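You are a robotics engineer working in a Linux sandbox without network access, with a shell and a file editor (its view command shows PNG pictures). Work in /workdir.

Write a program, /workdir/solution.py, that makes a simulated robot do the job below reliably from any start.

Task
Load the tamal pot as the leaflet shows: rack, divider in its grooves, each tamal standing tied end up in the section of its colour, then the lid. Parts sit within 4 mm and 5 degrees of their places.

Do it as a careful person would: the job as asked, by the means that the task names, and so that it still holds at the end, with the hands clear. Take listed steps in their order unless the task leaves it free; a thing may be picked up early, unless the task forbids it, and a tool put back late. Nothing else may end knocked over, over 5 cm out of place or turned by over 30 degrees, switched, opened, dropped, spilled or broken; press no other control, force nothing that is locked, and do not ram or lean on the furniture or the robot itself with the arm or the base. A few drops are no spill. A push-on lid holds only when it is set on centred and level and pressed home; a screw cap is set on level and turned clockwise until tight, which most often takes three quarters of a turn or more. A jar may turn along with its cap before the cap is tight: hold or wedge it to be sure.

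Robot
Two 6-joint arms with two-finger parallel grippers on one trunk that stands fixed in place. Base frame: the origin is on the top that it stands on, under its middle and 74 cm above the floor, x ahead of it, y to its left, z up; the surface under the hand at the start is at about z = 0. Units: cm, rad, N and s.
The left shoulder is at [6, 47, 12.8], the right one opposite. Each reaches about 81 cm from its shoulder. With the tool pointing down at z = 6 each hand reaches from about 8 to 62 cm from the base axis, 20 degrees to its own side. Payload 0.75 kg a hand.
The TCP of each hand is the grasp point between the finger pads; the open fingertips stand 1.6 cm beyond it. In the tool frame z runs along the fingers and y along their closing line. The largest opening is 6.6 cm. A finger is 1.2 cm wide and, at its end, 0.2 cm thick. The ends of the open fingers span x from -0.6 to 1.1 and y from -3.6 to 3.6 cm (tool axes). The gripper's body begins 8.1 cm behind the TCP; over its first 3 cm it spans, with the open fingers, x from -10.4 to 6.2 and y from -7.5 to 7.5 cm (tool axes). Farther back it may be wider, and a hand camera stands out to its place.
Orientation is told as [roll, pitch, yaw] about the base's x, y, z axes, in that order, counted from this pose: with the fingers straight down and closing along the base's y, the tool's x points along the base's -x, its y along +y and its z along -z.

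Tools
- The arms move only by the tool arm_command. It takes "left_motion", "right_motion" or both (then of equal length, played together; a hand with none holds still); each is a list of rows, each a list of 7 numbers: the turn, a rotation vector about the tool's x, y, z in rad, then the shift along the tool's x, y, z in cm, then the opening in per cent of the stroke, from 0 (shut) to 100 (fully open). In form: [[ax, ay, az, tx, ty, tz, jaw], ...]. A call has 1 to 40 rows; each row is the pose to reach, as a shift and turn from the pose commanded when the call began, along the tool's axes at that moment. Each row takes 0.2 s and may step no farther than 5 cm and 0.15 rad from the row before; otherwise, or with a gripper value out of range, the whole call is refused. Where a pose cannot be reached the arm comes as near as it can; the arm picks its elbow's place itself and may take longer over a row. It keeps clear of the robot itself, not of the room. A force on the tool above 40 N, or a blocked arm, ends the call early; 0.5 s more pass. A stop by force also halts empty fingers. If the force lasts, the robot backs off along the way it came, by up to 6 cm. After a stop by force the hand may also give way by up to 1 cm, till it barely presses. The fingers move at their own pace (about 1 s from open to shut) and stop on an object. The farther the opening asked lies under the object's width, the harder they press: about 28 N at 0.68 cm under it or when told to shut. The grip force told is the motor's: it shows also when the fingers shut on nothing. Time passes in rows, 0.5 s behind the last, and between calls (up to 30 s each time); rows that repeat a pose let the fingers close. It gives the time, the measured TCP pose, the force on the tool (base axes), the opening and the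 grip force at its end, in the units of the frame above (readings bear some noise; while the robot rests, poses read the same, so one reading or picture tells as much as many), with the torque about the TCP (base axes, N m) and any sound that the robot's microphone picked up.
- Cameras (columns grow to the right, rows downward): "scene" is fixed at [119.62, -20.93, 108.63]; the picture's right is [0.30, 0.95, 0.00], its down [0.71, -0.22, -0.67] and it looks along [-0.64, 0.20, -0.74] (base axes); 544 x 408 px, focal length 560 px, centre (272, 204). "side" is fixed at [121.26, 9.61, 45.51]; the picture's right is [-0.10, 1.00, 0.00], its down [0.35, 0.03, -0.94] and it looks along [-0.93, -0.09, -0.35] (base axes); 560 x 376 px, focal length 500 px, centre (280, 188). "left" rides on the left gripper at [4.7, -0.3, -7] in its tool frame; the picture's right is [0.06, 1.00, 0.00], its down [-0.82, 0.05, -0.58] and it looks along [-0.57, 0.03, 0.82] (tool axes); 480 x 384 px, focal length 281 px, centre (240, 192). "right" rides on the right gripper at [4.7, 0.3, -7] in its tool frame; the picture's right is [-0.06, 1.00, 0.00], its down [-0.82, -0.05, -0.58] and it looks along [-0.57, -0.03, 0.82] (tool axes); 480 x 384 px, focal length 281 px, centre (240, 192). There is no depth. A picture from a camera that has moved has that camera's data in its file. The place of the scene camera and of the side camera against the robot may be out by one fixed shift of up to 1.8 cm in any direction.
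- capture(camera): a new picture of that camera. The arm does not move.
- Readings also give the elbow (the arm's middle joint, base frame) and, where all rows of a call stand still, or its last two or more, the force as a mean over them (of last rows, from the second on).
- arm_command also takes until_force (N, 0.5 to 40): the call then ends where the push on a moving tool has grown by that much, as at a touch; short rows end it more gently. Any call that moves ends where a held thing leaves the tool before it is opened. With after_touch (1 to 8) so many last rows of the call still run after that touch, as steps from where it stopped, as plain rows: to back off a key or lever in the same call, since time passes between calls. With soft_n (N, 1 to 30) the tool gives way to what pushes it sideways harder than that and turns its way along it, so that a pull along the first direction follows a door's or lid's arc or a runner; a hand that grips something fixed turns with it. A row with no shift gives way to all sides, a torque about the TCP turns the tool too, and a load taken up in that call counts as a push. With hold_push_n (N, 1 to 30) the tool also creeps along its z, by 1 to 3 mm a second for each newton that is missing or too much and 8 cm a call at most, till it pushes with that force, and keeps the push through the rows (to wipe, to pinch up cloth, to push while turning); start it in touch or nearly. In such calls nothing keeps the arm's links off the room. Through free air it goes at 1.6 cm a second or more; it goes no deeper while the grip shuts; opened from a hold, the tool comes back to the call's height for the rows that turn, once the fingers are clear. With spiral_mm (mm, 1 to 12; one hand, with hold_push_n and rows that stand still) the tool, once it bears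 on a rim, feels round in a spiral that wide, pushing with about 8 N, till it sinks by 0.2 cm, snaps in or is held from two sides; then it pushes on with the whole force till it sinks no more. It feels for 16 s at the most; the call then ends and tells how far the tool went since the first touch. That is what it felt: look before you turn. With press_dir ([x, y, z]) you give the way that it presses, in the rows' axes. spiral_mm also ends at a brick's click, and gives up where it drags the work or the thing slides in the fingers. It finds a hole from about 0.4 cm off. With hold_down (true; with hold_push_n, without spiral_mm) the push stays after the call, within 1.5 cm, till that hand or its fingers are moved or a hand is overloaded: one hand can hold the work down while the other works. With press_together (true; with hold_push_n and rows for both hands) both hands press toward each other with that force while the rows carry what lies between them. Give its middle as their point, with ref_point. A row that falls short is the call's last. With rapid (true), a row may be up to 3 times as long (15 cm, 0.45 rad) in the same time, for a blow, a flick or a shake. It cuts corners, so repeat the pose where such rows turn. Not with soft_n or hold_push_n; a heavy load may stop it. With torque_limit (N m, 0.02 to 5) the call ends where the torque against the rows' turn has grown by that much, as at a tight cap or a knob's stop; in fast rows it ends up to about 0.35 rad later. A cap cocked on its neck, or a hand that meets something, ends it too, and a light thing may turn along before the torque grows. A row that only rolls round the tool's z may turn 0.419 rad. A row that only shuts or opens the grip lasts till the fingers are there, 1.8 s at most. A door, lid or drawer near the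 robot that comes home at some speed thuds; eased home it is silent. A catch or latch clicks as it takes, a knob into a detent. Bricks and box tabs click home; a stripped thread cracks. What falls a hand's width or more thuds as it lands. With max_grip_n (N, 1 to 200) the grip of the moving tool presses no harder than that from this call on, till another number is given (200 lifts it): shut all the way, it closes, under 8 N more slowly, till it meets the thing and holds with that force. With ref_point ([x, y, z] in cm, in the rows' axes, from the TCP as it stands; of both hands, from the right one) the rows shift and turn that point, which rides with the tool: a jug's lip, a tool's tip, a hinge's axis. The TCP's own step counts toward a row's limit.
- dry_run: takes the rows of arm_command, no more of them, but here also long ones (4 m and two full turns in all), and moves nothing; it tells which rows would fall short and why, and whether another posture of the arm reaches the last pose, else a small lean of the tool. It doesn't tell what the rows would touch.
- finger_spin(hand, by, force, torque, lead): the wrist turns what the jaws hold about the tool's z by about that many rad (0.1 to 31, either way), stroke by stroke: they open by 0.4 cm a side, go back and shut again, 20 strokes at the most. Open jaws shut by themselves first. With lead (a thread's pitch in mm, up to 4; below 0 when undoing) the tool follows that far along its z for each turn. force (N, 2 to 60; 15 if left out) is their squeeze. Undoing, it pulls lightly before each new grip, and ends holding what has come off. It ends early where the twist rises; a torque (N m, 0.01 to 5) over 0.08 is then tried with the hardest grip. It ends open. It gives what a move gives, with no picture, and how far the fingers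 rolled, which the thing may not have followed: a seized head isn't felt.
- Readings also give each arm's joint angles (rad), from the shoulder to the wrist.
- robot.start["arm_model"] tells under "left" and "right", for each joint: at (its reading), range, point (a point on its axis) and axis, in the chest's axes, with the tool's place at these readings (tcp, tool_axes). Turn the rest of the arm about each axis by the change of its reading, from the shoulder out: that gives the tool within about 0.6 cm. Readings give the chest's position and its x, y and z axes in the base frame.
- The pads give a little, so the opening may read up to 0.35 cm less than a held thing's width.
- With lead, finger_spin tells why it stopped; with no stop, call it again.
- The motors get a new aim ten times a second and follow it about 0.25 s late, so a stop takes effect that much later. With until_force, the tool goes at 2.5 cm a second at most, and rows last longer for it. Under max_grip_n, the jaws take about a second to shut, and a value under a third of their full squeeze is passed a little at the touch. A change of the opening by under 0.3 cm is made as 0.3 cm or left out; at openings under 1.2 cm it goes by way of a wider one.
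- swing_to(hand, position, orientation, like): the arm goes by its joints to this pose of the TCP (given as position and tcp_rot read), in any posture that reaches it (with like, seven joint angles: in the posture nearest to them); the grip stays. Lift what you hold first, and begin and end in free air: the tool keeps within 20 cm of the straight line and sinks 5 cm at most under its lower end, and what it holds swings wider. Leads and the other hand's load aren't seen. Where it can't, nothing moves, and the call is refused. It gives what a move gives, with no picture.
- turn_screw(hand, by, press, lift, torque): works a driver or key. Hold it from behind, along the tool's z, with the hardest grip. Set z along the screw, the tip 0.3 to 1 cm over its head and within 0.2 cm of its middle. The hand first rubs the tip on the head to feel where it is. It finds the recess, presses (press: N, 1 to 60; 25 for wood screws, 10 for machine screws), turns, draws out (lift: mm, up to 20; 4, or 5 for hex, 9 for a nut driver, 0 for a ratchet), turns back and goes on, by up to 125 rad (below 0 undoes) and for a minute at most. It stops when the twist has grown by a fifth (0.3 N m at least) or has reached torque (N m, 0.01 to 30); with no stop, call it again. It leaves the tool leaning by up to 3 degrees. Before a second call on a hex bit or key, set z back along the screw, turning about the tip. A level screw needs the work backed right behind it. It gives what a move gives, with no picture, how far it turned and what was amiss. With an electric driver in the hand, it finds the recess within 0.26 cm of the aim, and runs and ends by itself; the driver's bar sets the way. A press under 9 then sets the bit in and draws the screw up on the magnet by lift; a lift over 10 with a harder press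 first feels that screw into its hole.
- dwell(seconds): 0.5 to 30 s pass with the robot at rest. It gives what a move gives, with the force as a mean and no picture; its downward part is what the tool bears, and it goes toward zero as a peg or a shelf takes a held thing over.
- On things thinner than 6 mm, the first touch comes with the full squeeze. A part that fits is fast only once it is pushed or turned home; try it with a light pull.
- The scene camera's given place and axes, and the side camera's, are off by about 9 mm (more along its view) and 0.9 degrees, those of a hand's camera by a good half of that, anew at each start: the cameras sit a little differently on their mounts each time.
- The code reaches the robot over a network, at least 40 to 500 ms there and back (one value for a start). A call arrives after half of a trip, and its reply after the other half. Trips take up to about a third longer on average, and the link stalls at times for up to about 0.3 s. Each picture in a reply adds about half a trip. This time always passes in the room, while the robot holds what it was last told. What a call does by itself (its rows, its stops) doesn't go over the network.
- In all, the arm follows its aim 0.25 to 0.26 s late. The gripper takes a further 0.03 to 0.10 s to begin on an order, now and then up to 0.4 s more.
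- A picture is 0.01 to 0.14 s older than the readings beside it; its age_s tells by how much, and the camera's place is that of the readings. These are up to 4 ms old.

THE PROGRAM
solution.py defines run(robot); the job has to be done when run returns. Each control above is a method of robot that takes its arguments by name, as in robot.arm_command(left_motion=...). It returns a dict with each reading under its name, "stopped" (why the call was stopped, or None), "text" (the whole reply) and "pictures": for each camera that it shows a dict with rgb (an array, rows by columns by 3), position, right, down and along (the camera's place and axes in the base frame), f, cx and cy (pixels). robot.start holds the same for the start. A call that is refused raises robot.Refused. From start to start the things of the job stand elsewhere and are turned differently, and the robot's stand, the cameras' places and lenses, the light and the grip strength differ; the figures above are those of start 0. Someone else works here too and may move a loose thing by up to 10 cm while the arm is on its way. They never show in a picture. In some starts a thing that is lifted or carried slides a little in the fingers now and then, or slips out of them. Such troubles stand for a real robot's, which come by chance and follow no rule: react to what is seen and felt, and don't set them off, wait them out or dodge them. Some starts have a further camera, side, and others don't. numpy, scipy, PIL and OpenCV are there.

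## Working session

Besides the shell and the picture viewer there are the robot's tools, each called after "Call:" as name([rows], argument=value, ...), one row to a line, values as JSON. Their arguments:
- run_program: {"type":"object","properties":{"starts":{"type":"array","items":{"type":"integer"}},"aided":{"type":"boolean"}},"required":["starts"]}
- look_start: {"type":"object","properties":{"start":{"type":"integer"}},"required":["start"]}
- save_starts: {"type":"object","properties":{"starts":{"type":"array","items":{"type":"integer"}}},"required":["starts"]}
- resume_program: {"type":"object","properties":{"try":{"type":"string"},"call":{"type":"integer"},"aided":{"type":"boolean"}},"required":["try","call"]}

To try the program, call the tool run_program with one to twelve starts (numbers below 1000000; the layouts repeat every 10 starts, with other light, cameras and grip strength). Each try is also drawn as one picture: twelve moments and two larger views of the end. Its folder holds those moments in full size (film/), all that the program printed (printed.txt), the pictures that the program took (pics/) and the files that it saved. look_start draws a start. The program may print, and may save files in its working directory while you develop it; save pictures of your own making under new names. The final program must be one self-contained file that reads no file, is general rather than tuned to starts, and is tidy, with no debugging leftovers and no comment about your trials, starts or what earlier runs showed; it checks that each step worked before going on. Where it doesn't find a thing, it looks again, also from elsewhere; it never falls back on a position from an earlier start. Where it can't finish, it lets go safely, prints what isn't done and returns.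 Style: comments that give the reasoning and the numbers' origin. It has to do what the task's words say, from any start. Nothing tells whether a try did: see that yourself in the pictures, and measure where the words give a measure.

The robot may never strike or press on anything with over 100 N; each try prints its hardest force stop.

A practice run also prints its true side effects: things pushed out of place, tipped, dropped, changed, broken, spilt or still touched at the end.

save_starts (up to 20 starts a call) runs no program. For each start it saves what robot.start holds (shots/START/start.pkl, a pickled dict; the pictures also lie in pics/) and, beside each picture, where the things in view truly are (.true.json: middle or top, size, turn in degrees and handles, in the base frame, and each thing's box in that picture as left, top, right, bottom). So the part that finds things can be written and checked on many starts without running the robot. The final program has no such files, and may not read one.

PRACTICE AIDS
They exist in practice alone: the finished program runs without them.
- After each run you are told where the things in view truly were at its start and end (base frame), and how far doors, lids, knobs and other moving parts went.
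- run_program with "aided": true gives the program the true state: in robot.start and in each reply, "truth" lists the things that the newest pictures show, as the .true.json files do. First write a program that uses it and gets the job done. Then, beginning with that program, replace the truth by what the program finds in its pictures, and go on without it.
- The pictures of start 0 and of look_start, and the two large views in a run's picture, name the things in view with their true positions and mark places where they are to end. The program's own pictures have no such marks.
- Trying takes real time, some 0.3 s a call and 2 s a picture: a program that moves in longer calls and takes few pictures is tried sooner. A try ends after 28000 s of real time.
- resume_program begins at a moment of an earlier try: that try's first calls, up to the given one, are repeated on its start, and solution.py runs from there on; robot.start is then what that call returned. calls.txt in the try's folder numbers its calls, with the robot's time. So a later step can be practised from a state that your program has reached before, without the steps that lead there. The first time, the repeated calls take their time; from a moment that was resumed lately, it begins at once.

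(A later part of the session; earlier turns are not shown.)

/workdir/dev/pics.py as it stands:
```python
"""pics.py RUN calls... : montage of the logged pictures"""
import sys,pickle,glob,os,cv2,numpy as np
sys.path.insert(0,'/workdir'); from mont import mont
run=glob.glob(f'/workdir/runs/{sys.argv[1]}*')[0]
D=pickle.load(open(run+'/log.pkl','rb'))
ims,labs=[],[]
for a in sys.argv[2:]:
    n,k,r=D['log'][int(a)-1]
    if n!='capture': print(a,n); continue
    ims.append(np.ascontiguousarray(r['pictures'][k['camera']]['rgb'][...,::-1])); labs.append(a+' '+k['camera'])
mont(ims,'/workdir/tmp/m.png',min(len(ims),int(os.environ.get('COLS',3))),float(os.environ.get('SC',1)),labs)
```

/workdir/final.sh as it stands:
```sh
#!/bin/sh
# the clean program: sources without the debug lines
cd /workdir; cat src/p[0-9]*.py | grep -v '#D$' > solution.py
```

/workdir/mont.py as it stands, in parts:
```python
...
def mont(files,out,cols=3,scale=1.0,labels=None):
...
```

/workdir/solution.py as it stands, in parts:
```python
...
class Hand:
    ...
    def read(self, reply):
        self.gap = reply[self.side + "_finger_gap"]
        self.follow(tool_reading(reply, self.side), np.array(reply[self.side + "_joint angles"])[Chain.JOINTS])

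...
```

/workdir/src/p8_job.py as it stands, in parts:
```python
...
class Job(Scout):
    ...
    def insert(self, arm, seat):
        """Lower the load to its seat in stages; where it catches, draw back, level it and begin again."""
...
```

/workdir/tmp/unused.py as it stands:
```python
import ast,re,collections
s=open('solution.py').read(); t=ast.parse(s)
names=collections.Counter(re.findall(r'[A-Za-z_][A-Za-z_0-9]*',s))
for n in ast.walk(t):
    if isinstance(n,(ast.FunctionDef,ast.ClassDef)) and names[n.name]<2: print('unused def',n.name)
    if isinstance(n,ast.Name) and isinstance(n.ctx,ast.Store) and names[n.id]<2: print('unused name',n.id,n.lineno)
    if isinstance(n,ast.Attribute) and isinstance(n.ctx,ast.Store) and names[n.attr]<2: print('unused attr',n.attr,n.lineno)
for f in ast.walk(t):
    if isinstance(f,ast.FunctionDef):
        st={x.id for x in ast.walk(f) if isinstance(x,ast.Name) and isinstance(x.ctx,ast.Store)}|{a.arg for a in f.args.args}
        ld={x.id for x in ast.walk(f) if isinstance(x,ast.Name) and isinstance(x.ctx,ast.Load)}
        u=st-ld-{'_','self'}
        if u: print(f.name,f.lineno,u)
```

```bash
cd /workdir; cat src/p7_scout.py
```

```text
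# ---------------------------------------------------------------- looking

class Scout:
    """Keeps the belief true to the room, and moves the empty hands to look where it has to."""
    WORK_AREA = (np.array([35.0, 0.0, 0.0]), 45.0)      # middle and radius of all that either arm reaches
    VIEWS = ((0, 0), (0, 50), (-25, 0), (0, -50))       # lean and heading; at a lean of -25 the camera looks straight down

    def __init__(self, robot):
        self.robot, self.belief, self.things = robot, Belief(), []
        self.arms = [Arm(robot, self.belief, side) for side in ("left", "right")]
        self.sight, self.planner = Sight(self.belief, self.things, self.arms), Planner(self.things, self.arms)
        self.cameras = {name: Camera(self.belief, camera_reading(data), spread_of(1.5, 0.8, 0.8))
                        for name, data in robot.start["pictures"].items() if name in ("scene", "side")}
        self.pot, self.leaflet = Pot("pot"), Leaflet("leaflet")
        self.rack, self.divider, self.lid = Rack("rack"), Divider("divider"), Lid("lid")
        self.large = (self.pot, self.rack, self.divider, self.lid, self.leaflet)
        self.tamales = [Tamal(colour) for colour in COLOURS for _ in range(3)]
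        self.tuned = set()      # arms whose camera's seat and joints' errors are known
        self.sure = set()       # things that a hand's camera has found, and that have been left alone since

    def other(self, arm):
        return self.arms[arm is self.arms[0]]

    def nearest_arm(self, place):
        return min(self.arms, key=lambda arm: norm(place - arm.chain.shoulder))

    def in_pot(self, part):
        return self.pot.pose.inverse() @ part.pose

    def over_pot(self, place):
        return self.pot in self.things and norm((place - self.pot.pose.t)[:2]) < Pot.BEAD + 0.5

    def put(self, thing, pose, spread, parent=None):
        """Believe that a thing has this pose in the room; from now on it moves with the parent."""
        local = parent.pose.inverse() @ pose if parent else pose
        if thing.frame is None:
            thing.frame = Frame(self.belief, local, spread, parent)
        thing.frame.seat(local, spread, parent)
        if thing not in self.things:
            self.things.append(thing)

    def lose(self, thing):
        """No longer count on a thing's pose, which is kept only as a place to begin the search."""
        self.put(thing, thing.pose, spread_of(1, 1, 1))
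        self.things.remove(thing)
        self.sure.discard(thing)

    # ------------------------------------------------------------ in one picture

    def doubt(self, picture, thing):
        """How far (cm) and by what turn (degrees) a thing may lie from where the picture should show it."""
        pose, twists = thing.frame.locate()
        twists = twists - picture.camera.locate()[1]
        shifts = twists[3:] + np.cross(twists[:3].T, pose(6 * UP)).T
        P = self.belief.P
        return np.sqrt(np.linalg.eigvalsh(shifts @ P @ shifts.T)[-1]), np.degrees(np.sqrt(twists[2] @ P @ twists[2]))

    def accept(self, picture, thing, pose):
        """Fit a thing near a pose. Gives the share of its outline that matches, or 0 if the belief rejects it."""
        before = self.belief.x.copy(), self.belief.P.copy()
        share, surprise = self.sight.fit(picture, thing, pose)
        note(thing.name, 'sh%.2f su%.1f' % (share, surprise), '' if share > thing.SHARE and surprise < 7 else 'REJ')  #D
        if share > thing.SHARE and surprise < 7:
            if thing is self.pot:
                self.sight.sample_wood(picture, thing)
            return share
        self.belief.x, self.belief.P = before
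        return 0

    def see(self, picture, thing):
        """Refine a thing's pose, as accept does. Gives 0 if the picture doesn't show it where it is believed to be."""
        shift, swing = self.doubt(picture, thing)
        # A hand that isn't calibrated yet sees things askew and at another height.
        rough = shift > 1.2
        reach, swing = 0.2 + 3 * shift, min(8, 3 * swing, thing.SYMMETRY)
        matches = [self.sight.search(picture, thing, thing.pose.shifted(rise * UP), reach, swing)
                   for rise in ((-3, -1.5, 0, 1.5, 3) if rough else (0,))]
        if rough:
            matches = [self.sight.climb([picture], thing, pose, 2) for _, pose in matches]
        score, pose = max(matches, key=lambda match: match[0])
        note('|see d%.2f sc%.2f' % (shift, score), '' if score > thing.SCORE else thing.name + ' NO')  #D
        return score > thing.SCORE and self.accept(picture, thing, pose)

    def discover(self, picture, thing, centre, reach, least=0.0):
        """Look for a standing thing anywhere within reach of a place; the match has to score that much at least."""
        yaw = thing.pose.yaw if thing.frame else 0.0
        for score, pose in self.sight.scan(picture, thing, centre, reach, yaw):
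            note('|disc', thing.name, 'sc%.2f' % score, pose.t[:2])  #D
            # From afar, chance matches reach 0.5 and true ones 0.6 or more.
            if score < max(least, thing.SCORE + 0.1 if picture.fingers else 0.55):
                break
            before = thing.frame and (thing.pose, thing.frame.parent, thing in self.things)
            self.put(thing, pose, spread_of([4, 4, 0.03], 0.1, 10 if thing.SYMMETRY else 0.1))
            if self.accept(picture, thing, pose):
                return True
            if before:
                self.put(thing, before[0], spread_of([0.5, 0.5, 0.1], 0.5, 2), before[1])
            if not (before and before[2]):
                self.things.remove(thing)
        return False

    def match_load(self, arm, pictures, pose, coarse=1):
        """The best match of the load if it has slid from that pose, and swung about the closing line: (score, pose)."""
        part, tool, step = arm.load, arm.pose, 0.1 * coarse
        closing, steps = tool.R[:, 1], np.arange(-14, 15)
        shifts = grid(np.arange(-1.2, 1.21, step), np.arange(-2.4, 0.81, step)) @ [np.cross(closing, UP), UP]
        poses = [pose.swung(closing * angle, tool(part.PAD)) for angle in np.radians(steps * coarse ** 2)]
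        return self.sight.best(pictures, part, poses, shifts, coarse, 0.06 * (norm(shifts) + 0.15 * np.abs(steps)[:, None]))

    def see_load(self, arm, pictures):
        """Find how the load lies in the fingers."""
        part, tool = arm.load, arm.pose
        score, pose = self.match_load(arm, pictures, part.pose)
        if part.origin.tilt > 20:
            # Taken up lying, it may have swung right round to hang by its weight.
            match = self.match_load(arm, pictures, self.match_load(arm, pictures, part.pose, 3)[1])
            note('|swing sc%.2f tilt %.0f' % (match[0], match[1].tilt))  #D
            if match[0] > max(score + 0.1, part.SCORE):
                score, pose = match
                self.put(part, pose, spread_of(0.2, 2, 2), arm.hand)
        change = tool.inverse() @ pose @ part.frame.local.inverse()
        moved = norm(change(part.PAD) - part.PAD) + 0.15 * change.tilt
        note('|load sc%.2f ang%.0f' % (score, change.tilt), change(part.PAD) - part.PAD)  #D
        if score < part.SCORE:
            return False
        slide, swing = 0.06 + moved / 2, 0.6 + 3 * moved
        part.frame.loosen(np.r_[slide, 0.02, slide, np.radians([part.WOBBLE, swing, part.WOBBLE])])
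        guess, seen = tool.inverse() @ pose, False
        for picture in pictures:
            seen = self.accept(picture, part, part.pose if seen else arm.pose @ guess) or seen
        return seen

    def calibrate(self, arm, pictures):
        """Find the camera's seat from where it shows the fingers, as accept does."""
        # They stay in place while the background changes, so they stand out in the brightest of several pictures.
        brightest = np.max([picture.data["rgb"] for picture in pictures], axis=0)
        picture = Picture(dict(pictures[0].data, rgb=brightest), arm.hand.camera, arm.fingers)
        across, along = np.arange(-1.4, 1.41, 0.1), np.arange(-3, 3.01, 0.15)       # four spreads each way
        shifts = grid(across, across, along) @ picture.camera.pose.R.T
        scores = self.sight.scores(picture, arm.fingers, arm.pose, shifts, 2)
        return self.accept(picture, arm.fingers, arm.pose.shifted(shifts[scores.argmax()]))

    # ------------------------------------------------------------ from several places

    def travel(self, arm, goal):
        arm.drive(self.planner.way(arm, goal, 12.0 if arm.load else 20.0))

    def make_way(self, arm, place):
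        if norm((arm.pose.t - place)[:2]) < 20:
            self.travel(arm, self.planner.parking(arm, place))

    def fixed_picture(self, name):
        return Picture(self.robot.capture(camera=name)["pictures"][name], self.cameras[name])

    def view(self, arm, target, distance=26.0, lean=0, aside=0, keep_off=None):
        """Bring a hand's camera to bear on a point, and take a picture."""
        arm.opening = arm.STROKE
        self.travel(arm, self.planner.viewpoint(arm, target, distance, lean, aside, keep_off))
        return arm.look()

    def views(self, place):
        """Pictures of a place from several sides, as far as they can be had."""
        arm = self.nearest_arm(place)
        target = self.pot.pose(9 * UP) if self.over_pot(place) else place * [1, 1, 0] + (BOARD + 4) * UP
        with contextlib.suppress(Failed):
            self.make_way(self.other(arm), place)
        for lean, aside in self.VIEWS:
            with contextlib.suppress(Failed):
                yield self.view(arm, target, 26, lean, aside)

    def leads(self, thing, matches):
        """Places to look for a thing: where it has been, where its like has shown, then all over."""
        if thing.frame:
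            yield thing.middle(thing.pose)
        if thing.origin:
            yield from (thing.origin.t, self.pot.pose.t)
        if matches:
            yield thing.middle(matches[0].pose)
        for name in self.cameras:
            for _, pose in self.sight.scan(self.fixed_picture(name), thing, *self.WORK_AREA)[:2]:
                yield pose.t
        yield from grid((8, 30, 52), (-22, 0, 22), [BOARD])

    def adopt(self, part, match):
        """Believe in the match of a part that may have fallen."""
        _, pose, pictures = match
        if isinstance(part, Tamal) and pose.tilt < 8:
            # It can't rest at so small a tilt. Of its turn, only a quarter turn shows.
            upright = [Pose(turn_z((part.origin or part.pose).yaw + by), pose(6 * UP) - 6 * UP) for by in (0, 90)]
            pose = max(upright, key=lambda pose: self.sight.climb(pictures, part, pose, 1)[0])
        self.put(part, pose, spread_of(0.25, 2, 5), self.pot.frame if self.over_pot(part.middle(pose)) else None)
        self.sure.add(part)

    def find(self, thing):
        """Make sure of a thing's pose with a hand's camera."""
        may_have_fallen = isinstance(thing, Part) and thing.frame
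        # One picture doesn't tell whether a tamal stands in the tray, on it or beside the board.
        needs_hunt = may_have_fallen and isinstance(thing, Tamal)
        if needs_hunt:
            self.lose(thing)
        matches = []
        for count, place in enumerate(self.leads(thing, matches)):
            stills = []
            for picture in self.views(place):
                share = thing in self.things and self.see(picture, thing)
                # A fair match may lie at a wrong turn: the rack's outer holes repeat every 20 degrees.
                if not needs_hunt and (share > 0.8 or self.discover(picture, thing, place, 15) or share):
                    self.sure.add(thing)
                    return
                # Things that are known nearby tell just where the camera was.
                for near in sorted(self.sure, key=lambda near: norm(near.pose.t - place))[:3]:
                    self.see(picture, near)
                stills.append(picture.still())
            if may_have_fallen and len(stills) > 1:
                match = self.sight.hunt(stills, thing, place, 16)
                note('|hunt', thing.name, 'sc%.2f' % match.score, match.pose.t, 'axis', match.pose.R[:, 2])  #D
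                if match.score > thing.SCORE + 0.05:
                    matches.append(match)
                    matches.sort(key=lambda match: -match.score)
            # Chance matches reach 0.45, so a lesser one has to remain the best after the likely places.
            if matches and matches[0].score > (0.5 if count < 3 else 0.4):
                break
        if not matches:
            raise Missing(f"the {thing.name} is nowhere to be seen")
        self.adopt(thing, matches[0])

    def glance(self):
        """Keep track from afar of the large things outside the pot, since someone may move them."""
        picture = self.fixed_picture("scene")
        for thing in self.large:
            if thing not in self.things and not thing.origin:
                self.discover(picture, thing, *self.WORK_AREA)
            elif thing in self.things and not thing.frame.parent:
                score = self.sight.search(picture, thing, thing.pose, 1.0)[0]
                note('|glance', thing.name, '%.2f' % score)  #D
                if score < 0.5 and self.discover(picture, thing, thing.pose.t, 12, score + 0.15):
                    self.sure.discard(thing)

    # ------------------------------------------------------------ getting to know the place

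    def begin(self):
        """Find the large things roughly, from afar."""
        pictures = [Picture(self.robot.start["pictures"][name], camera) for name, camera in self.cameras.items()]
        for thing in self.large:
            any(self.discover(picture, thing, *self.WORK_AREA) for picture in pictures)
        for arm in self.arms:
            arm.fix_aim()

    def tune(self, arm):
        """Calibrate an arm on its fingers, and on the pot from three sides.

        A false match in one picture shows as a poor one in the others.
        """
        for least, turned in ((0.72, 0), (0.65, 20), (0.55, -20)):
            shots = [(self.view(arm, self.pot.pose.t + 9 * UP, distance, lean, aside + turned), arm.hand.q)
                     for distance, lean, aside in ((24, 0, 0), (30, 20, 35), (32, 30, -10))]
            before = self.belief.x.copy(), self.belief.P.copy()
            # A match on the edge of one of the fingers' facets falls short of 0.8.
            shares = [self.calibrate(arm, [picture for picture, _ in shots]) - 0.08]
            for picture, q in shots:
                arm.hand.take_posture(q)
                shares.append(self.see(picture, self.pot))
            if min(shares) > least:
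                self.tuned.add(arm)
                return
            note('|RETUNE')  #D
            self.belief.x, self.belief.P = before
        self.lose(self.pot)
        raise Failed(f"the {arm.side} hand's camera doesn't show the pot and its fingers as it should")

    def survey(self):
        """Calibrate each arm, and count the tamales."""
        if self.pot not in self.things:
            self.find(self.pot)
        for arm in sorted(set(self.arms) - self.tuned, key=lambda arm: norm(self.pot.pose.t - arm.pose.t)):
            self.tune(arm)
        self.sure.add(self.pot)
        self.square_tamales(self.count_tamales())

    def count_tamales(self):
        """Find each tamal and see it again from another side, which a false match doesn't bear. Gives the last picture."""
        proven = set()
        for count, aside in enumerate((-25, 25, 0, -50, 50) * 2):
            missing = [tamal for tamal in self.tamales if tamal not in self.things]
            if missing == self.tamales or missing and count > 2:
                self.find(max(missing, key=lambda tamal: tamal.colour == "red"))    # red is the surest from afar
            known = [tamal for tamal in self.tamales if tamal in self.things]
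            centre = np.mean([tamal.pose.t for tamal in known], axis=0)
            picture = self.view(self.nearest_arm(centre), centre + 5 * UP, aside=aside)
            proven.update(tamal for tamal in known if self.see(picture, tamal))
            if proven.issuperset(self.tamales):
                return picture
            for tamal in set(known) - proven:
                self.lose(tamal)
            for tamal in self.tamales:
                if tamal not in proven:
                    self.discover(picture, tamal, centre, 15)
        raise Failed("not all tamales can be made out")

    def square_tamales(self, picture):
        """Take the tamales' turn from the tray's rows; their nearly round outlines only tell the wider side."""
        steps = np.array([a.pose.t - b.pose.t for a, b in itertools.combinations(self.tamales, 2)])
        steps = steps[norm(steps) < 1.25 * np.sort(norm(steps))[5]]
        row = np.degrees(np.angle(np.sum((steps[:, 0] + 1j * steps[:, 1]) ** 4))) / 4
        yaw = max((row, row + 90), key=lambda yaw: sum(
            self.sight.search(picture, tamal, Pose(turn_z(yaw), tamal.pose.t), 0.2)[0] for tamal in self.tamales))
        note('|yaw', yaw)  #D
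        for tamal in self.tamales:
            tamal.frame.reorient(turn_z(yaw), spread_of(0, 0.3, 1.5))
            tamal.frame.loosen(spread_of([0.25, 0.25, 0], 0, 0))
            # The tray is part of the board; its pockets lie 6.5 cm apart.
            self.planner.fixtures.append((*tamal.pose.t[:2], BOARD + Tamal.POCKET, 4.7))
        self.sure.update(self.tamales)
```

```bash
cd /workdir; ./final.sh; grep -nE "note\(|\.reply|truth|#D" solution.py; python3 tmp/unused.py; awk 'length>130' solution.py | wc -l; python3 -c "import ast;ast.parse(open('solution.py').read())"; wc -l solution.py; cp solution.py tmp/final_v47.py; rm -rf tmp/src_v47; cp -r src tmp/src_v47; md5sum solution.py; df -h /workdir | tail -1; ls runs | tail -40
```

```text
unused def run
unused def __matmul__
unused def __call__
sunk 392 {'pose'}
opening 465 {'hold'}
seats 468 {'hold'}
seats 534 {'yaw', 'hold'}
seats 628 {'yaw'}
outline 710 {'eye'}
0
2222 solution.py
14202647d7d3c8af3b5574572e96f1a5  solution.py
/dev/vda        252G  8.1G   74G  10% /
039_start46
039_start47
039_start48
039_start49
039_start50
039_start51
040_start52
040_start53
040_start54
040_start55
040_start56
040_start57
041_start140
041_start141
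041_start144
041_start145
041_start56
041_start57
045_start2
045_start3
045_start4
045_start5
045_start7
045_start8
046_start0
046_start14
046_start2
046_start5
046_start6
046_start9
```

Call:
run_program(starts=[58,59,60,61,62,63,64,65])

```text
start 58: the program ran to its end; ended at 923 s after 411 calls; force stops 0; side effects: none; picture: runs/047_start58/film.png
truly, at the start (base frame, cm): steaming rack middle [42.8, -18.0, 7.5], turned 135.0 degrees; pot divider middle [50.2, 3.2, 5.8], turned -165.0 degrees; green tamal middle [13.4, 19.1, 6.4], turned 135.0 degrees; green tamal middle [22.6, 19.8, 6.4], turned 135.0 degrees; green tamal middle [4.2, 18.4, 6.4], turned 135.0 degrees; red tamal middle [14.1, 28.3, 6.4], turned 135.0 degrees; red tamal middle [12.7, 9.9, 6.4], turned 135.0 degrees; red tamal middle [17.7, 14.8, 6.4], turned 135.0 degrees; pink tamal middle [18.4, 24.0, 6.4], turned 135.0 degrees; pink tamal middle [9.2, 23.3, 6.4], turned 135.0 degrees; pink tamal middle [8.5, 14.1, 6.4], turned 135.0 degrees; domed lid middle [62.8, -16.8, 5.0], turned 135.0 degrees; tamal pot middle [27.9, -1.1, 7.0], turned 135.0 degrees; tamal work board middle [36.4, -0.4, 1.5], turned 135.0 degrees; leaflet middle [14.6, -24.8, 13.3], turned 147.0 degrees
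truly, at the end (base frame, cm): steaming rack middle [27.9, -1.2, 7.9], turned 135.0 degrees; pot divider middle [25.8, -0.7, 8.8], turned -105.0 degrees; green tamal middle [22.2, -2.3, 9.4], turned 44.0 degrees; green tamal middle [26.9, -7.0, 9.4], turned -136.0 degrees; green tamal middle [24.9, -4.0, 9.4], turned 44.0 degrees; red tamal middle [33.0, 1.2, 9.4], turned -168.0 degrees; red tamal middle [31.7, -2.2, 9.4], turned 164.0 degrees; red tamal middle [31.6, -5.8, 9.4], turned 165.0 degrees; pink tamal middle [30.0, 4.0, 9.4], turned -78.0 degrees; pink tamal middle [27.2, 2.6, 9.4], turned -78.0 degrees; pink tamal middle [23.7, 2.3, 9.4], turned 104.0 degrees; domed lid middle [28.0, -1.2, 15.6], turned 136.0 degrees; leaflet middle [14.6, -24.8, 13.3], turned 147.0 degrees; tamal pot middle [27.9, -1.2, 7.0], turned 135.0 degrees; tamal work board middle [36.4, -0.4, 1.5], turned 135.0 degrees
Beginning anew: the left arm was stopped in row 15 (left hand): the held thing left the tool.
The pot is loaded and closed.

start 59: the program ran to its end; ended at 821 s after 358 calls; force stops 0; side effects: none; picture: runs/047_start59/film.png
truly, at the start (base frame, cm): steaming rack middle [42.8, -18.0, 7.5], turned 135.0 degrees; pot divider middle [50.2, 3.2, 5.8], turned -165.0 degrees; green tamal middle [13.4, 19.1, 6.4], turned 135.0 degrees; green tamal middle [22.6, 19.8, 6.4], turned 135.0 degrees; green tamal middle [4.2, 18.4, 6.4], turned 135.0 degrees; red tamal middle [14.1, 28.3, 6.4], turned 135.0 degrees; red tamal middle [12.7, 9.9, 6.4], turned 135.0 degrees; red tamal middle [17.7, 14.8, 6.4], turned 135.0 degrees; pink tamal middle [18.4, 24.0, 6.4], turned 135.0 degrees; pink tamal middle [9.2, 23.3, 6.4], turned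 135.0 degrees; pink tamal middle [8.5, 14.1, 6.4], turned 135.0 degrees; domed lid middle [62.8, -16.8, 5.0], turned 135.0 degrees; tamal pot middle [27.9, -1.1, 7.0], turned 135.0 degrees; leaflet middle [18.7, -20.8, 13.3], turned 136.0 degrees; tamal work board middle [36.4, -0.4, 1.5], turned 135.0 degrees
truly, at the end (base frame, cm): steaming rack middle [27.9, -1.2, 7.9], turned 135.0 degrees; pot divider middle [25.8, -0.7, 8.8], turned -105.0 degrees; green tamal middle [22.1, -2.1, 9.4], turned 46.0 degrees; green tamal middle [26.9, -7.1, 9.4], turned -135.0 degrees; green tamal middle [25.1, -4.2, 9.4], turned 46.0 degrees; red tamal middle [31.5, -2.3, 9.4], turned 165.0 degrees; red tamal middle [33.2, 0.8, 9.4], turned 165.0 degrees; red tamal middle [31.5, -5.9, 9.4], turned 165.0 degrees; pink tamal middle [30.0, 4.0, 9.4], turned -76.0 degrees; pink tamal middle [27.0, 2.5, 9.4], turned -76.0 degrees; pink tamal middle [23.3, 2.1, 9.4], turned 105.0 degrees; domed lid middle [27.8, -1.1, 15.6], turned 136.0 degrees; leaflet middle [18.7, -20.8, 13.3], turned 136.0 degrees; tamal pot middle [27.9, -1.2, 7.0], turned 135.0 degrees; tamal work board middle [36.4, -0.4, 1.5], turned 135.0 degrees
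The pot is loaded and closed.

start 60: the program ran to its end; ended at 899 s after 387 calls; force stops 0; side effects: none; picture: runs/047_start60/film.png
truly, at the start (base frame, cm): steaming rack middle [42.8, -18.0, 7.5], turned 135.0 degrees; pot divider middle [50.2, 3.2, 5.8], turned -165.0 degrees; green tamal middle [13.4, 19.1, 6.4], turned 135.0 degrees; green tamal middle [22.6, 19.8, 6.4], turned 135.0 degrees; green tamal middle [4.2, 18.4, 6.4], turned 135.0 degrees; red tamal middle [14.1, 28.3, 6.4], turned 135.0 degrees; red tamal middle [12.7, 9.9, 6.4], turned 135.0 degrees; red tamal middle [17.7, 14.8, 6.4], turned 135.0 degrees; pink tamal middle [18.4, 24.0, 6.4], turned 135.0 degrees; pink tamal middle [9.2, 23.3, 6.4], turned 135.0 degrees; pink tamal middle [8.5, 14.1, 6.4], turned 135.0 degrees; domed lid middle [62.8, -16.8, 5.0], turned 135.0 degrees; tamal pot middle [27.9, -1.1, 7.0], turned 135.0 degrees; tamal work board middle [36.4, -0.4, 1.5], turned 135.0 degrees; leaflet middle [19.0, -25.7, 13.3], turned 140.0 degrees
truly, at the end (base frame, cm): steaming rack middle [27.8, -1.1, 7.9], turned 135.0 degrees; pot divider middle [25.8, -0.5, 8.8], turned -105.0 degrees; green tamal middle [22.3, -2.4, 9.4], turned 45.0 degrees; green tamal middle [26.7, -6.7, 9.4], turned -136.0 degrees; green tamal middle [25.2, -4.2, 9.4], turned 45.0 degrees; red tamal middle [31.7, -2.3, 9.4], turned 164.0 degrees; red tamal middle [33.2, 0.9, 9.4], turned 164.0 degrees; red tamal middle [31.4, -5.7, 9.4], turned 164.0 degrees; pink tamal middle [26.7, 2.6, 9.4], turned -75.0 degrees; pink tamal middle [30.0, 4.1, 9.4], turned -77.0 degrees; pink tamal middle [23.3, 2.2, 9.4], turned 105.0 degrees; domed lid middle [27.9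, -1.2, 15.6], turned 135.0 degrees; leaflet middle [19.0, -25.7, 13.3], turned 140.0 degrees; tamal pot middle [27.9, -1.1, 7.0], turned 135.0 degrees; tamal work board middle [36.4, -0.4, 1.5], turned 135.0 degrees
The pot is loaded and closed.

start 61: the simulator could not run this start; take another

start 62: the program ran to its end; ended at 800 s after 375 calls; force stops 0; side effects: none; picture: runs/047_start62/film.png
truly, at the start (base frame, cm): steaming rack middle [42.8, -18.0, 7.5], turned 135.0 degrees; pot divider middle [50.2, 3.2, 5.8], turned -165.0 degrees; green tamal middle [13.4, 19.1, 6.4], turned 135.0 degrees; green tamal middle [22.6, 19.8, 6.4], turned 135.0 degrees; green tamal middle [4.2, 18.4, 6.4], turned 135.0 degrees; red tamal middle [14.1, 28.3, 6.4], turned 135.0 degrees; red tamal middle [12.7, 9.9, 6.4], turned 135.0 degrees; red tamal middle [17.7, 14.8, 6.4], turned 135.0 degrees; pink tamal middle [18.4, 24.0, 6.4], turned 135.0 degrees; pink tamal middle [9.2, 23.3, 6.4], turned 135.0 degrees; pink tamal middle [8.5, 14.1, 6.4], turned 135.0 degrees; domed lid middle [62.8, -16.8, 5.0], turned 135.0 degrees; leaflet middle [22.3, -28.2, 14.4], turned 119.0 degrees; tamal pot middle [28.0, -1.1, 7.0], turned 135.0 degrees; tamal work board middle [36.4, -0.4, 1.5], turned 135.0 degrees
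truly, at the end (base frame, cm): steaming rack middle [28.0, -1.1, 7.9], turned 136.0 degrees; pot divider middle [26.0, -0.6, 8.8], turned -104.0 degrees; green tamal middle [22.3, -2.2, 9.4], turned 45.0 degrees; green tamal middle [27.1, -6.7, 9.4], turned -137.0 degrees; green tamal middle [25.2, -4.0, 9.4], turned 45.0 degrees; red tamal middle [31.6, -1.8, 9.4], turned 164.0 degrees; red tamal middle [33.4, 1.2, 9.4], turned 165.0 degrees; red tamal middle [31.6, -5.5, 9.4], turned 165.0 degrees; pink tamal middle [29.9, 4.2, 9.4], turned -76.0 degrees; pink tamal middle [27.1, 2.8, 9.4], turned -76.0 degrees; pink tamal middle [23.6, 2.7, 9.4], turned -65.0 degrees; domed lid middle [28.0, -1.1, 15.6], turned 136.0 degrees; leaflet middle [22.3, -28.2, 14.4], turned 119.0 degrees; tamal pot middle [28.0, -1.1, 7.0], turned 135.0 degrees; tamal work board middle [36.4, -0.4, 1.5], turned 135.0 degrees
Beginning anew: the left arm was stopped in row 9 (left hand): the held thing left the tool.
The pot is loaded and closed.

start 63: the program ran to its end; ended at 857 s after 420 calls; force stops 0; side effects: none; picture: runs/047_start63/film.png
truly, at the start (base frame, cm): steaming rack middle [42.8, -18.0, 7.5], turned 135.0 degrees; pot divider middle [50.2, 3.2, 5.8], turned -165.0 degrees; green tamal middle [13.4, 19.1, 6.4], turned 135.0 degrees; green tamal middle [22.6, 19.8, 6.4], turned 135.0 degrees; green tamal middle [4.2, 18.4, 6.4], turned 135.0 degrees; red tamal middle [14.1, 28.3, 6.4], turned 135.0 degrees; red tamal middle [12.7, 9.9, 6.4], turned 135.0 degrees; red tamal middle [17.7, 14.8, 6.4], turned 135.0 degrees; pink tamal middle [18.4, 24.0, 6.4], turned 135.0 degrees; pink tamal middle [9.2, 23.3, 6.4], turned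 135.0 degrees; pink tamal middle [8.5, 14.1, 6.4], turned 135.0 degrees; domed lid middle [62.8, -16.8, 5.0], turned 135.0 degrees; tamal pot middle [27.9, -1.1, 7.0], turned 135.0 degrees; tamal work board middle [36.4, -0.4, 1.5], turned 135.0 degrees; leaflet middle [20.8, -26.9, 13.9], turned 120.0 degrees
truly, at the end (base frame, cm): steaming rack middle [27.8, -1.2, 7.9], turned 148.0 degrees; pot divider middle [25.7, -0.6, 8.8], turned -105.0 degrees; green tamal middle [22.0, -2.0, 9.4], turned 46.0 degrees; green tamal middle [27.0, -6.9, 9.4], turned -136.0 degrees; green tamal middle [25.2, -4.1, 9.4], turned 46.0 degrees; red tamal middle [31.5, -2.2, 9.4], turned 165.0 degrees; red tamal middle [33.3, 0.8, 9.4], turned 165.0 degrees; red tamal middle [31.3, -5.7, 9.4], turned 165.0 degrees; pink tamal middle [29.8, 4.2, 9.4], turned -83.0 degrees; pink tamal middle [26.8, 2.8, 9.4], turned -75.0 degrees; pink tamal middle [23.4, 2.3, 9.4], turned 105.0 degrees; domed lid middle [27.8, -1.3, 15.6], turned 136.0 degrees; leaflet middle [20.2, -27.0, 13.9], turned 120.0 degrees; tamal pot middle [27.8, -1.3, 7.0], turned 136.0 degrees; tamal work board middle [36.4, -0.4, 1.5], turned 135.0 degrees
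Beginning anew: the rack isn't seen in the fingers.
The pot is loaded and closed.

start 64: the program ran to its end; ended at 685 s after 349 calls; force stops 0; side effects: none; picture: runs/047_start64/film.png
truly, at the start (base frame, cm): steaming rack middle [42.8, -18.0, 7.5], turned 135.0 degrees; pot divider middle [50.2, 3.2, 5.8], turned -165.0 degrees; green tamal middle [13.4, 19.1, 6.4], turned 135.0 degrees; green tamal middle [22.6, 19.8, 6.4], turned 135.0 degrees; green tamal middle [4.2, 18.4, 6.4], turned 135.0 degrees; red tamal middle [14.1, 28.3, 6.4], turned 135.0 degrees; red tamal middle [12.7, 9.9, 6.4], turned 135.0 degrees; red tamal middle [17.7, 14.8, 6.4], turned 135.0 degrees; pink tamal middle [18.4, 24.0, 6.4], turned 135.0 degrees; pink tamal middle [9.2, 23.3, 6.4], turned 135.0 degrees; pink tamal middle [8.5, 14.1, 6.4], turned 135.0 degrees; domed lid middle [62.8, -16.8, 5.0], turned 135.0 degrees; tamal pot middle [27.9, -1.1, 7.0], turned 135.0 degrees; tamal work board middle [36.4, -0.4, 1.5], turned 135.0 degrees; leaflet middle [24.4, -30.6, 13.3], turned 132.0 degrees
truly, at the end (base frame, cm): steaming rack middle [27.9, -1.2, 7.9], turned 135.0 degrees; pot divider middle [25.9, -0.7, 8.8], turned -105.0 degrees; green tamal middle [22.2, -2.0, 9.4], turned 45.0 degrees; green tamal middle [27.1, -6.8, 9.4], turned -136.0 degrees; green tamal middle [25.0, -4.0, 9.4], turned 45.0 degrees; red tamal middle [31.7, -2.3, 9.4], turned 165.0 degrees; red tamal middle [33.3, 0.9, 9.4], turned 165.0 degrees; red tamal middle [31.4, -5.9, 9.4], turned 164.0 degrees; pink tamal middle [26.9, 2.6, 9.4], turned -75.0 degrees; pink tamal middle [30.0, 4.3, 9.4], turned -76.0 degrees; pink tamal middle [23.5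, 2.1, 9.4], turned 105.0 degrees; domed lid middle [27.8, -1.2, 15.6], turned 136.0 degrees; leaflet middle [24.4, -30.6, 13.3], turned 132.0 degrees; tamal pot middle [27.9, -1.2, 7.0], turned 135.0 degrees; tamal work board middle [36.4, -0.4, 1.5], turned 135.0 degrees
The pot is loaded and closed.

start 65: the program ran to its end; ended at 740 s after 359 calls; force stops 0; side effects: none; picture: runs/047_start65/film.png
truly, at the start (base frame, cm): steaming rack middle [42.8, -18.0, 7.5], turned 135.0 degrees; pot divider middle [50.2, 3.2, 5.8], turned -165.0 degrees; green tamal middle [13.4, 19.1, 6.4], turned 135.0 degrees; green tamal middle [22.6, 19.8, 6.4], turned 135.0 degrees; green tamal middle [4.2, 18.4, 6.4], turned 135.0 degrees; red tamal middle [14.1, 28.3, 6.4], turned 135.0 degrees; red tamal middle [12.7, 9.9, 6.4], turned 135.0 degrees; red tamal middle [17.7, 14.8, 6.4], turned 135.0 degrees; pink tamal middle [18.4, 24.0, 6.4], turned 135.0 degrees; pink tamal middle [9.2, 23.3, 6.4], turned 135.0 degrees; pink tamal middle [8.5, 14.1, 6.4], turned 135.0 degrees; domed lid middle [62.8, -16.8, 5.0], turned 135.0 degrees; tamal pot middle [27.9, -1.1, 7.0], turned 135.0 degrees; tamal work board middle [36.4, -0.4, 1.5], turned 135.0 degrees; leaflet middle [21.4, -27.7, 13.3], turned 140.0 degrees
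truly, at the end (base frame, cm): steaming rack middle [27.9, -1.1, 7.9], turned 136.0 degrees; pot divider middle [25.8, -0.6, 8.8], turned -105.0 degrees; green tamal middle [22.1, -2.1, 9.4], turned 45.0 degrees; green tamal middle [27.0, -6.8, 9.4], turned -137.0 degrees; green tamal middle [25.1, -4.0, 9.4], turned 45.0 degrees; red tamal middle [31.7, -1.8, 9.4], turned 164.0 degrees; red tamal middle [33.3, 1.1, 9.4], turned 164.0 degrees; red tamal middle [31.5, -5.3, 9.4], turned 164.0 degrees; pink tamal middle [29.9, 4.2, 9.4], turned -76.0 degrees; pink tamal middle [26.9, 2.7, 9.4], turned -76.0 degrees; pink tamal middle [23.6, 2.3, 9.4], turned 105.0 degrees; domed lid middle [27.9, -1.2, 15.6], turned 132.0 degrees; leaflet middle [21.4, -27.7, 13.3], turned 140.0 degrees; tamal pot middle [27.9, -1.1, 7.0], turned 135.0 degrees; tamal work board middle [36.4, -0.4, 1.5], turned 135.0 degrees
Beginning anew: the lid is no longer where it was.
The pot is loaded and closed.
```

View /workdir/runs/047_start63/film.png

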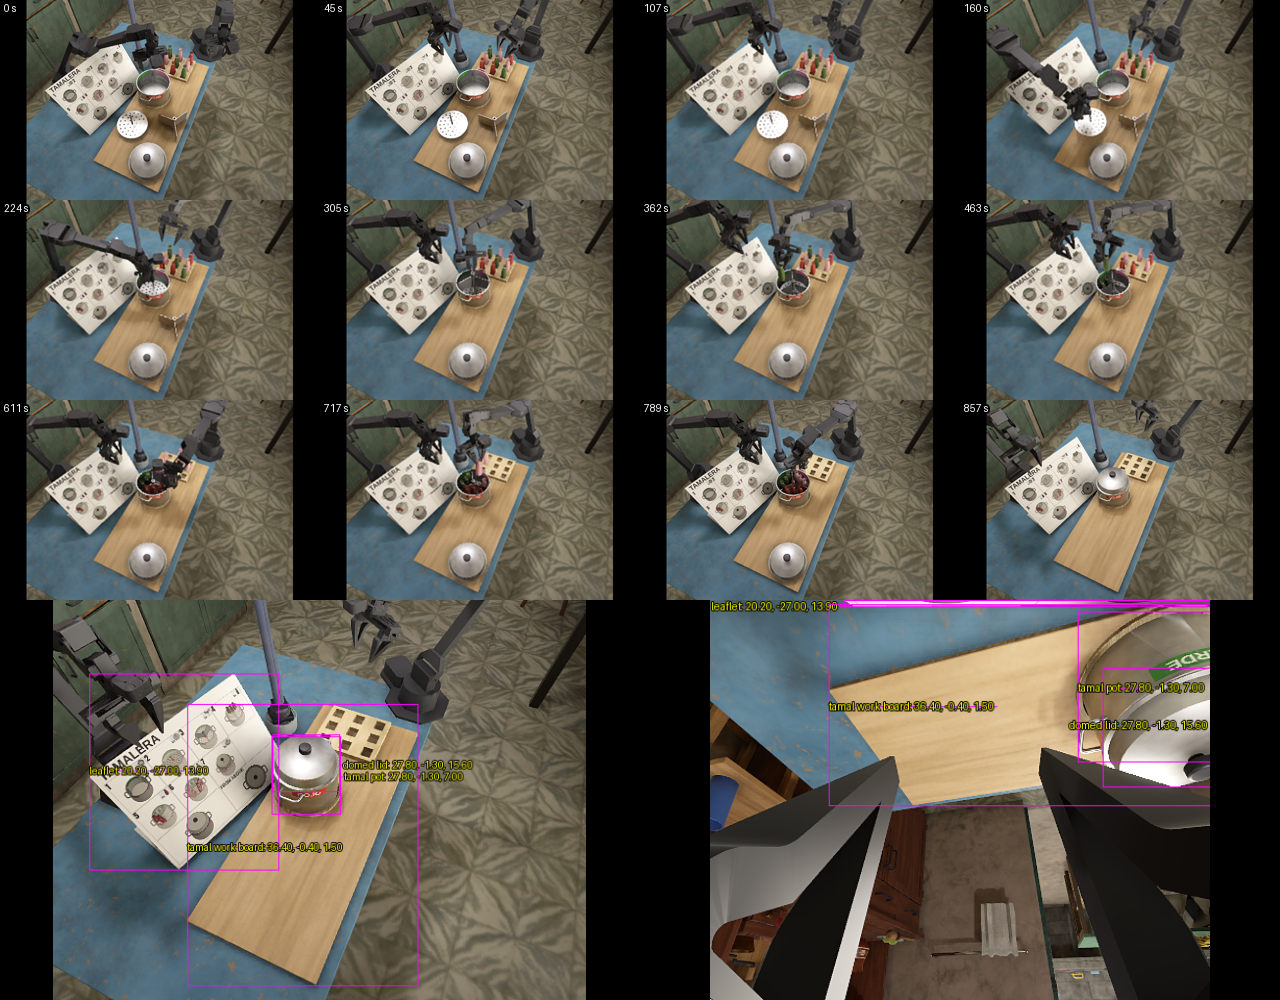

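```bash
cd /workdir; head -90 runs/047_start63/calls.txt | cut -c1-170; ls runs/047_start63/ runs/047_start63/pics | head -30
```

```text
1 15.7 s swing_to
2 16.7 s swing_to
3 21.4 s arm_command
4 21.6 s capture
5 24.4 s arm_command
6 24.5 s capture
7 27.5 s arm_command
8 27.7 s capture
9 35.2 s arm_command
10 35.3 s capture
11 38.3 s arm_command
12 38.4 s capture
13 42.1 s arm_command
14 42.3 s capture
15 45.0 s capture
16 49.3 s arm_command
17 49.4 s capture
18 54.5 s arm_command
19 54.7 s capture
20 68.8 s arm_command
21 68.9 s capture
22 78.3 s arm_command
23 78.4 s capture
24 85.8 s arm_command
25 86.0 s capture
26 89.8 s arm_command
27 89.9 s capture
28 94.0 s arm_command
29 94.2 s capture
30 98.2 s arm_command
31 98.4 s capture
32 107.2 s arm_command
33 107.3 s capture
34 108.7 s capture
35 112.3 s arm_command
36 112.4 s capture
37 117.6 s arm_command
38 117.8 s capture
39 121.5 s arm_command
40 121.7 s capture
41 123.4 s arm_command
42 125.8 s arm_command
43 126.0 s capture
44 127.8 s arm_command
45 129.4 s arm_command
46 131.4 s arm_command
47 131.5 s capture
48 139.5 s arm_command
49 139.7 s capture
50 139.9 s capture
51 145.7 s arm_command
52 147.6 s arm_command
53 149.2 s arm_command
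54 149.4 s capture
55 149.6 s capture
56 151.0 s capture
57 159.6 s arm_command
58 159.8 s capture
59 160.5 s capture
60 162.9 s arm_command
61 164.3 s arm_command
62 166.1 s arm_command
63 166.3 s capture
64 167.3 s capture
65 169.0 s arm_command
66 171.8 s arm_command
67 171.9 s capture
68 174.2 s arm_command
69 176.8 s arm_command
70 177.0 s capture
71 180.9 s arm_command
72 181.1 s capture
73 187.6 s arm_command
74 187.8 s capture
75 191.2 s arm_command
76 191.4 s capture
77 193.1 s arm_command
78 195.8 s arm_command
79 195.9 s capture
80 197.8 s arm_command
81 199.7 s arm_command
82 199.8 s capture
83 207.6 s arm_command
84 207.8 s capture
85 207.9 s capture
86 210.6 s arm_command
87 215.3 s arm_command
88 215.4 s capture
89 215.7 s capture
90 220.6 s arm_command
runs/047_start63/:
calls.txt
film
film.png
pics
printed.txt
solution.py

runs/047_start63/pics:
000_left.json
000_left.png
000_right.json
000_right.png
000_scene.json
000_scene.png
000_side.json
000_side.png
006_right.json
006_right.png
008_right.json
008_right.png
011_right.json
011_right.png
014_left.json
014_left.png
016_left.json
016_left.png
019_left.json
019_left.png
020_scene.json
```

```bash
cd /workdir; ls runs/047_start63/pics | grep png | sed -n 18,45p | tr '\n' ' '; cat tmp/pics.py
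```

```text
039_left.png 041_left.png 044_left.png 045_scene.png 047_right.png 050_left.png 052_right.png 056_right.png 060_right.png 063_left.png 064_right.png 069_left.png 070_right.png 071_right.png 074_right.png 075_left.png 079_right.png 080_left.png 084_right.png 087_scene.png 089_right.png 092_left.png 094_right.png 097_right.png 101_right.png 103_left.png 104_right.png 108_left.png import sys,pickle,glob,numpy as np,cv2,os
sys.path.insert(0,'/workdir'); from mont import mont
run=sorted(glob.glob(f'/workdir/runs/{sys.argv[1]}*'))[0]
D=pickle.load(open(run+'/log.pkl','rb')); ims=[];labs=[]
for n in map(int,sys.argv[2:]):
    name,k,r=D['log'][n-1]
    ims.append(np.ascontiguousarray(r['pictures'][k['camera']]['rgb'][...,::-1])); labs.append(str(n))
mont(ims,'/workdir/tmp/m.png',int(os.environ.get('COLS',3)),float(os.environ.get('SC',1.3)),labs)
```

```bash
cd /workdir; python3 - <<'E'
import sys,cv2
sys.path.insert(0,'/workdir'); from mont import mont
fs=['060_right','063_left','064_right','069_left','070_right','071_right','074_right','075_left','079_right']
mont([cv2.imread(f'runs/047_start63/pics/{f}.png') for f in fs],'tmp/m.png',3,0.9,fs)
E
```

```text
(no output)
```

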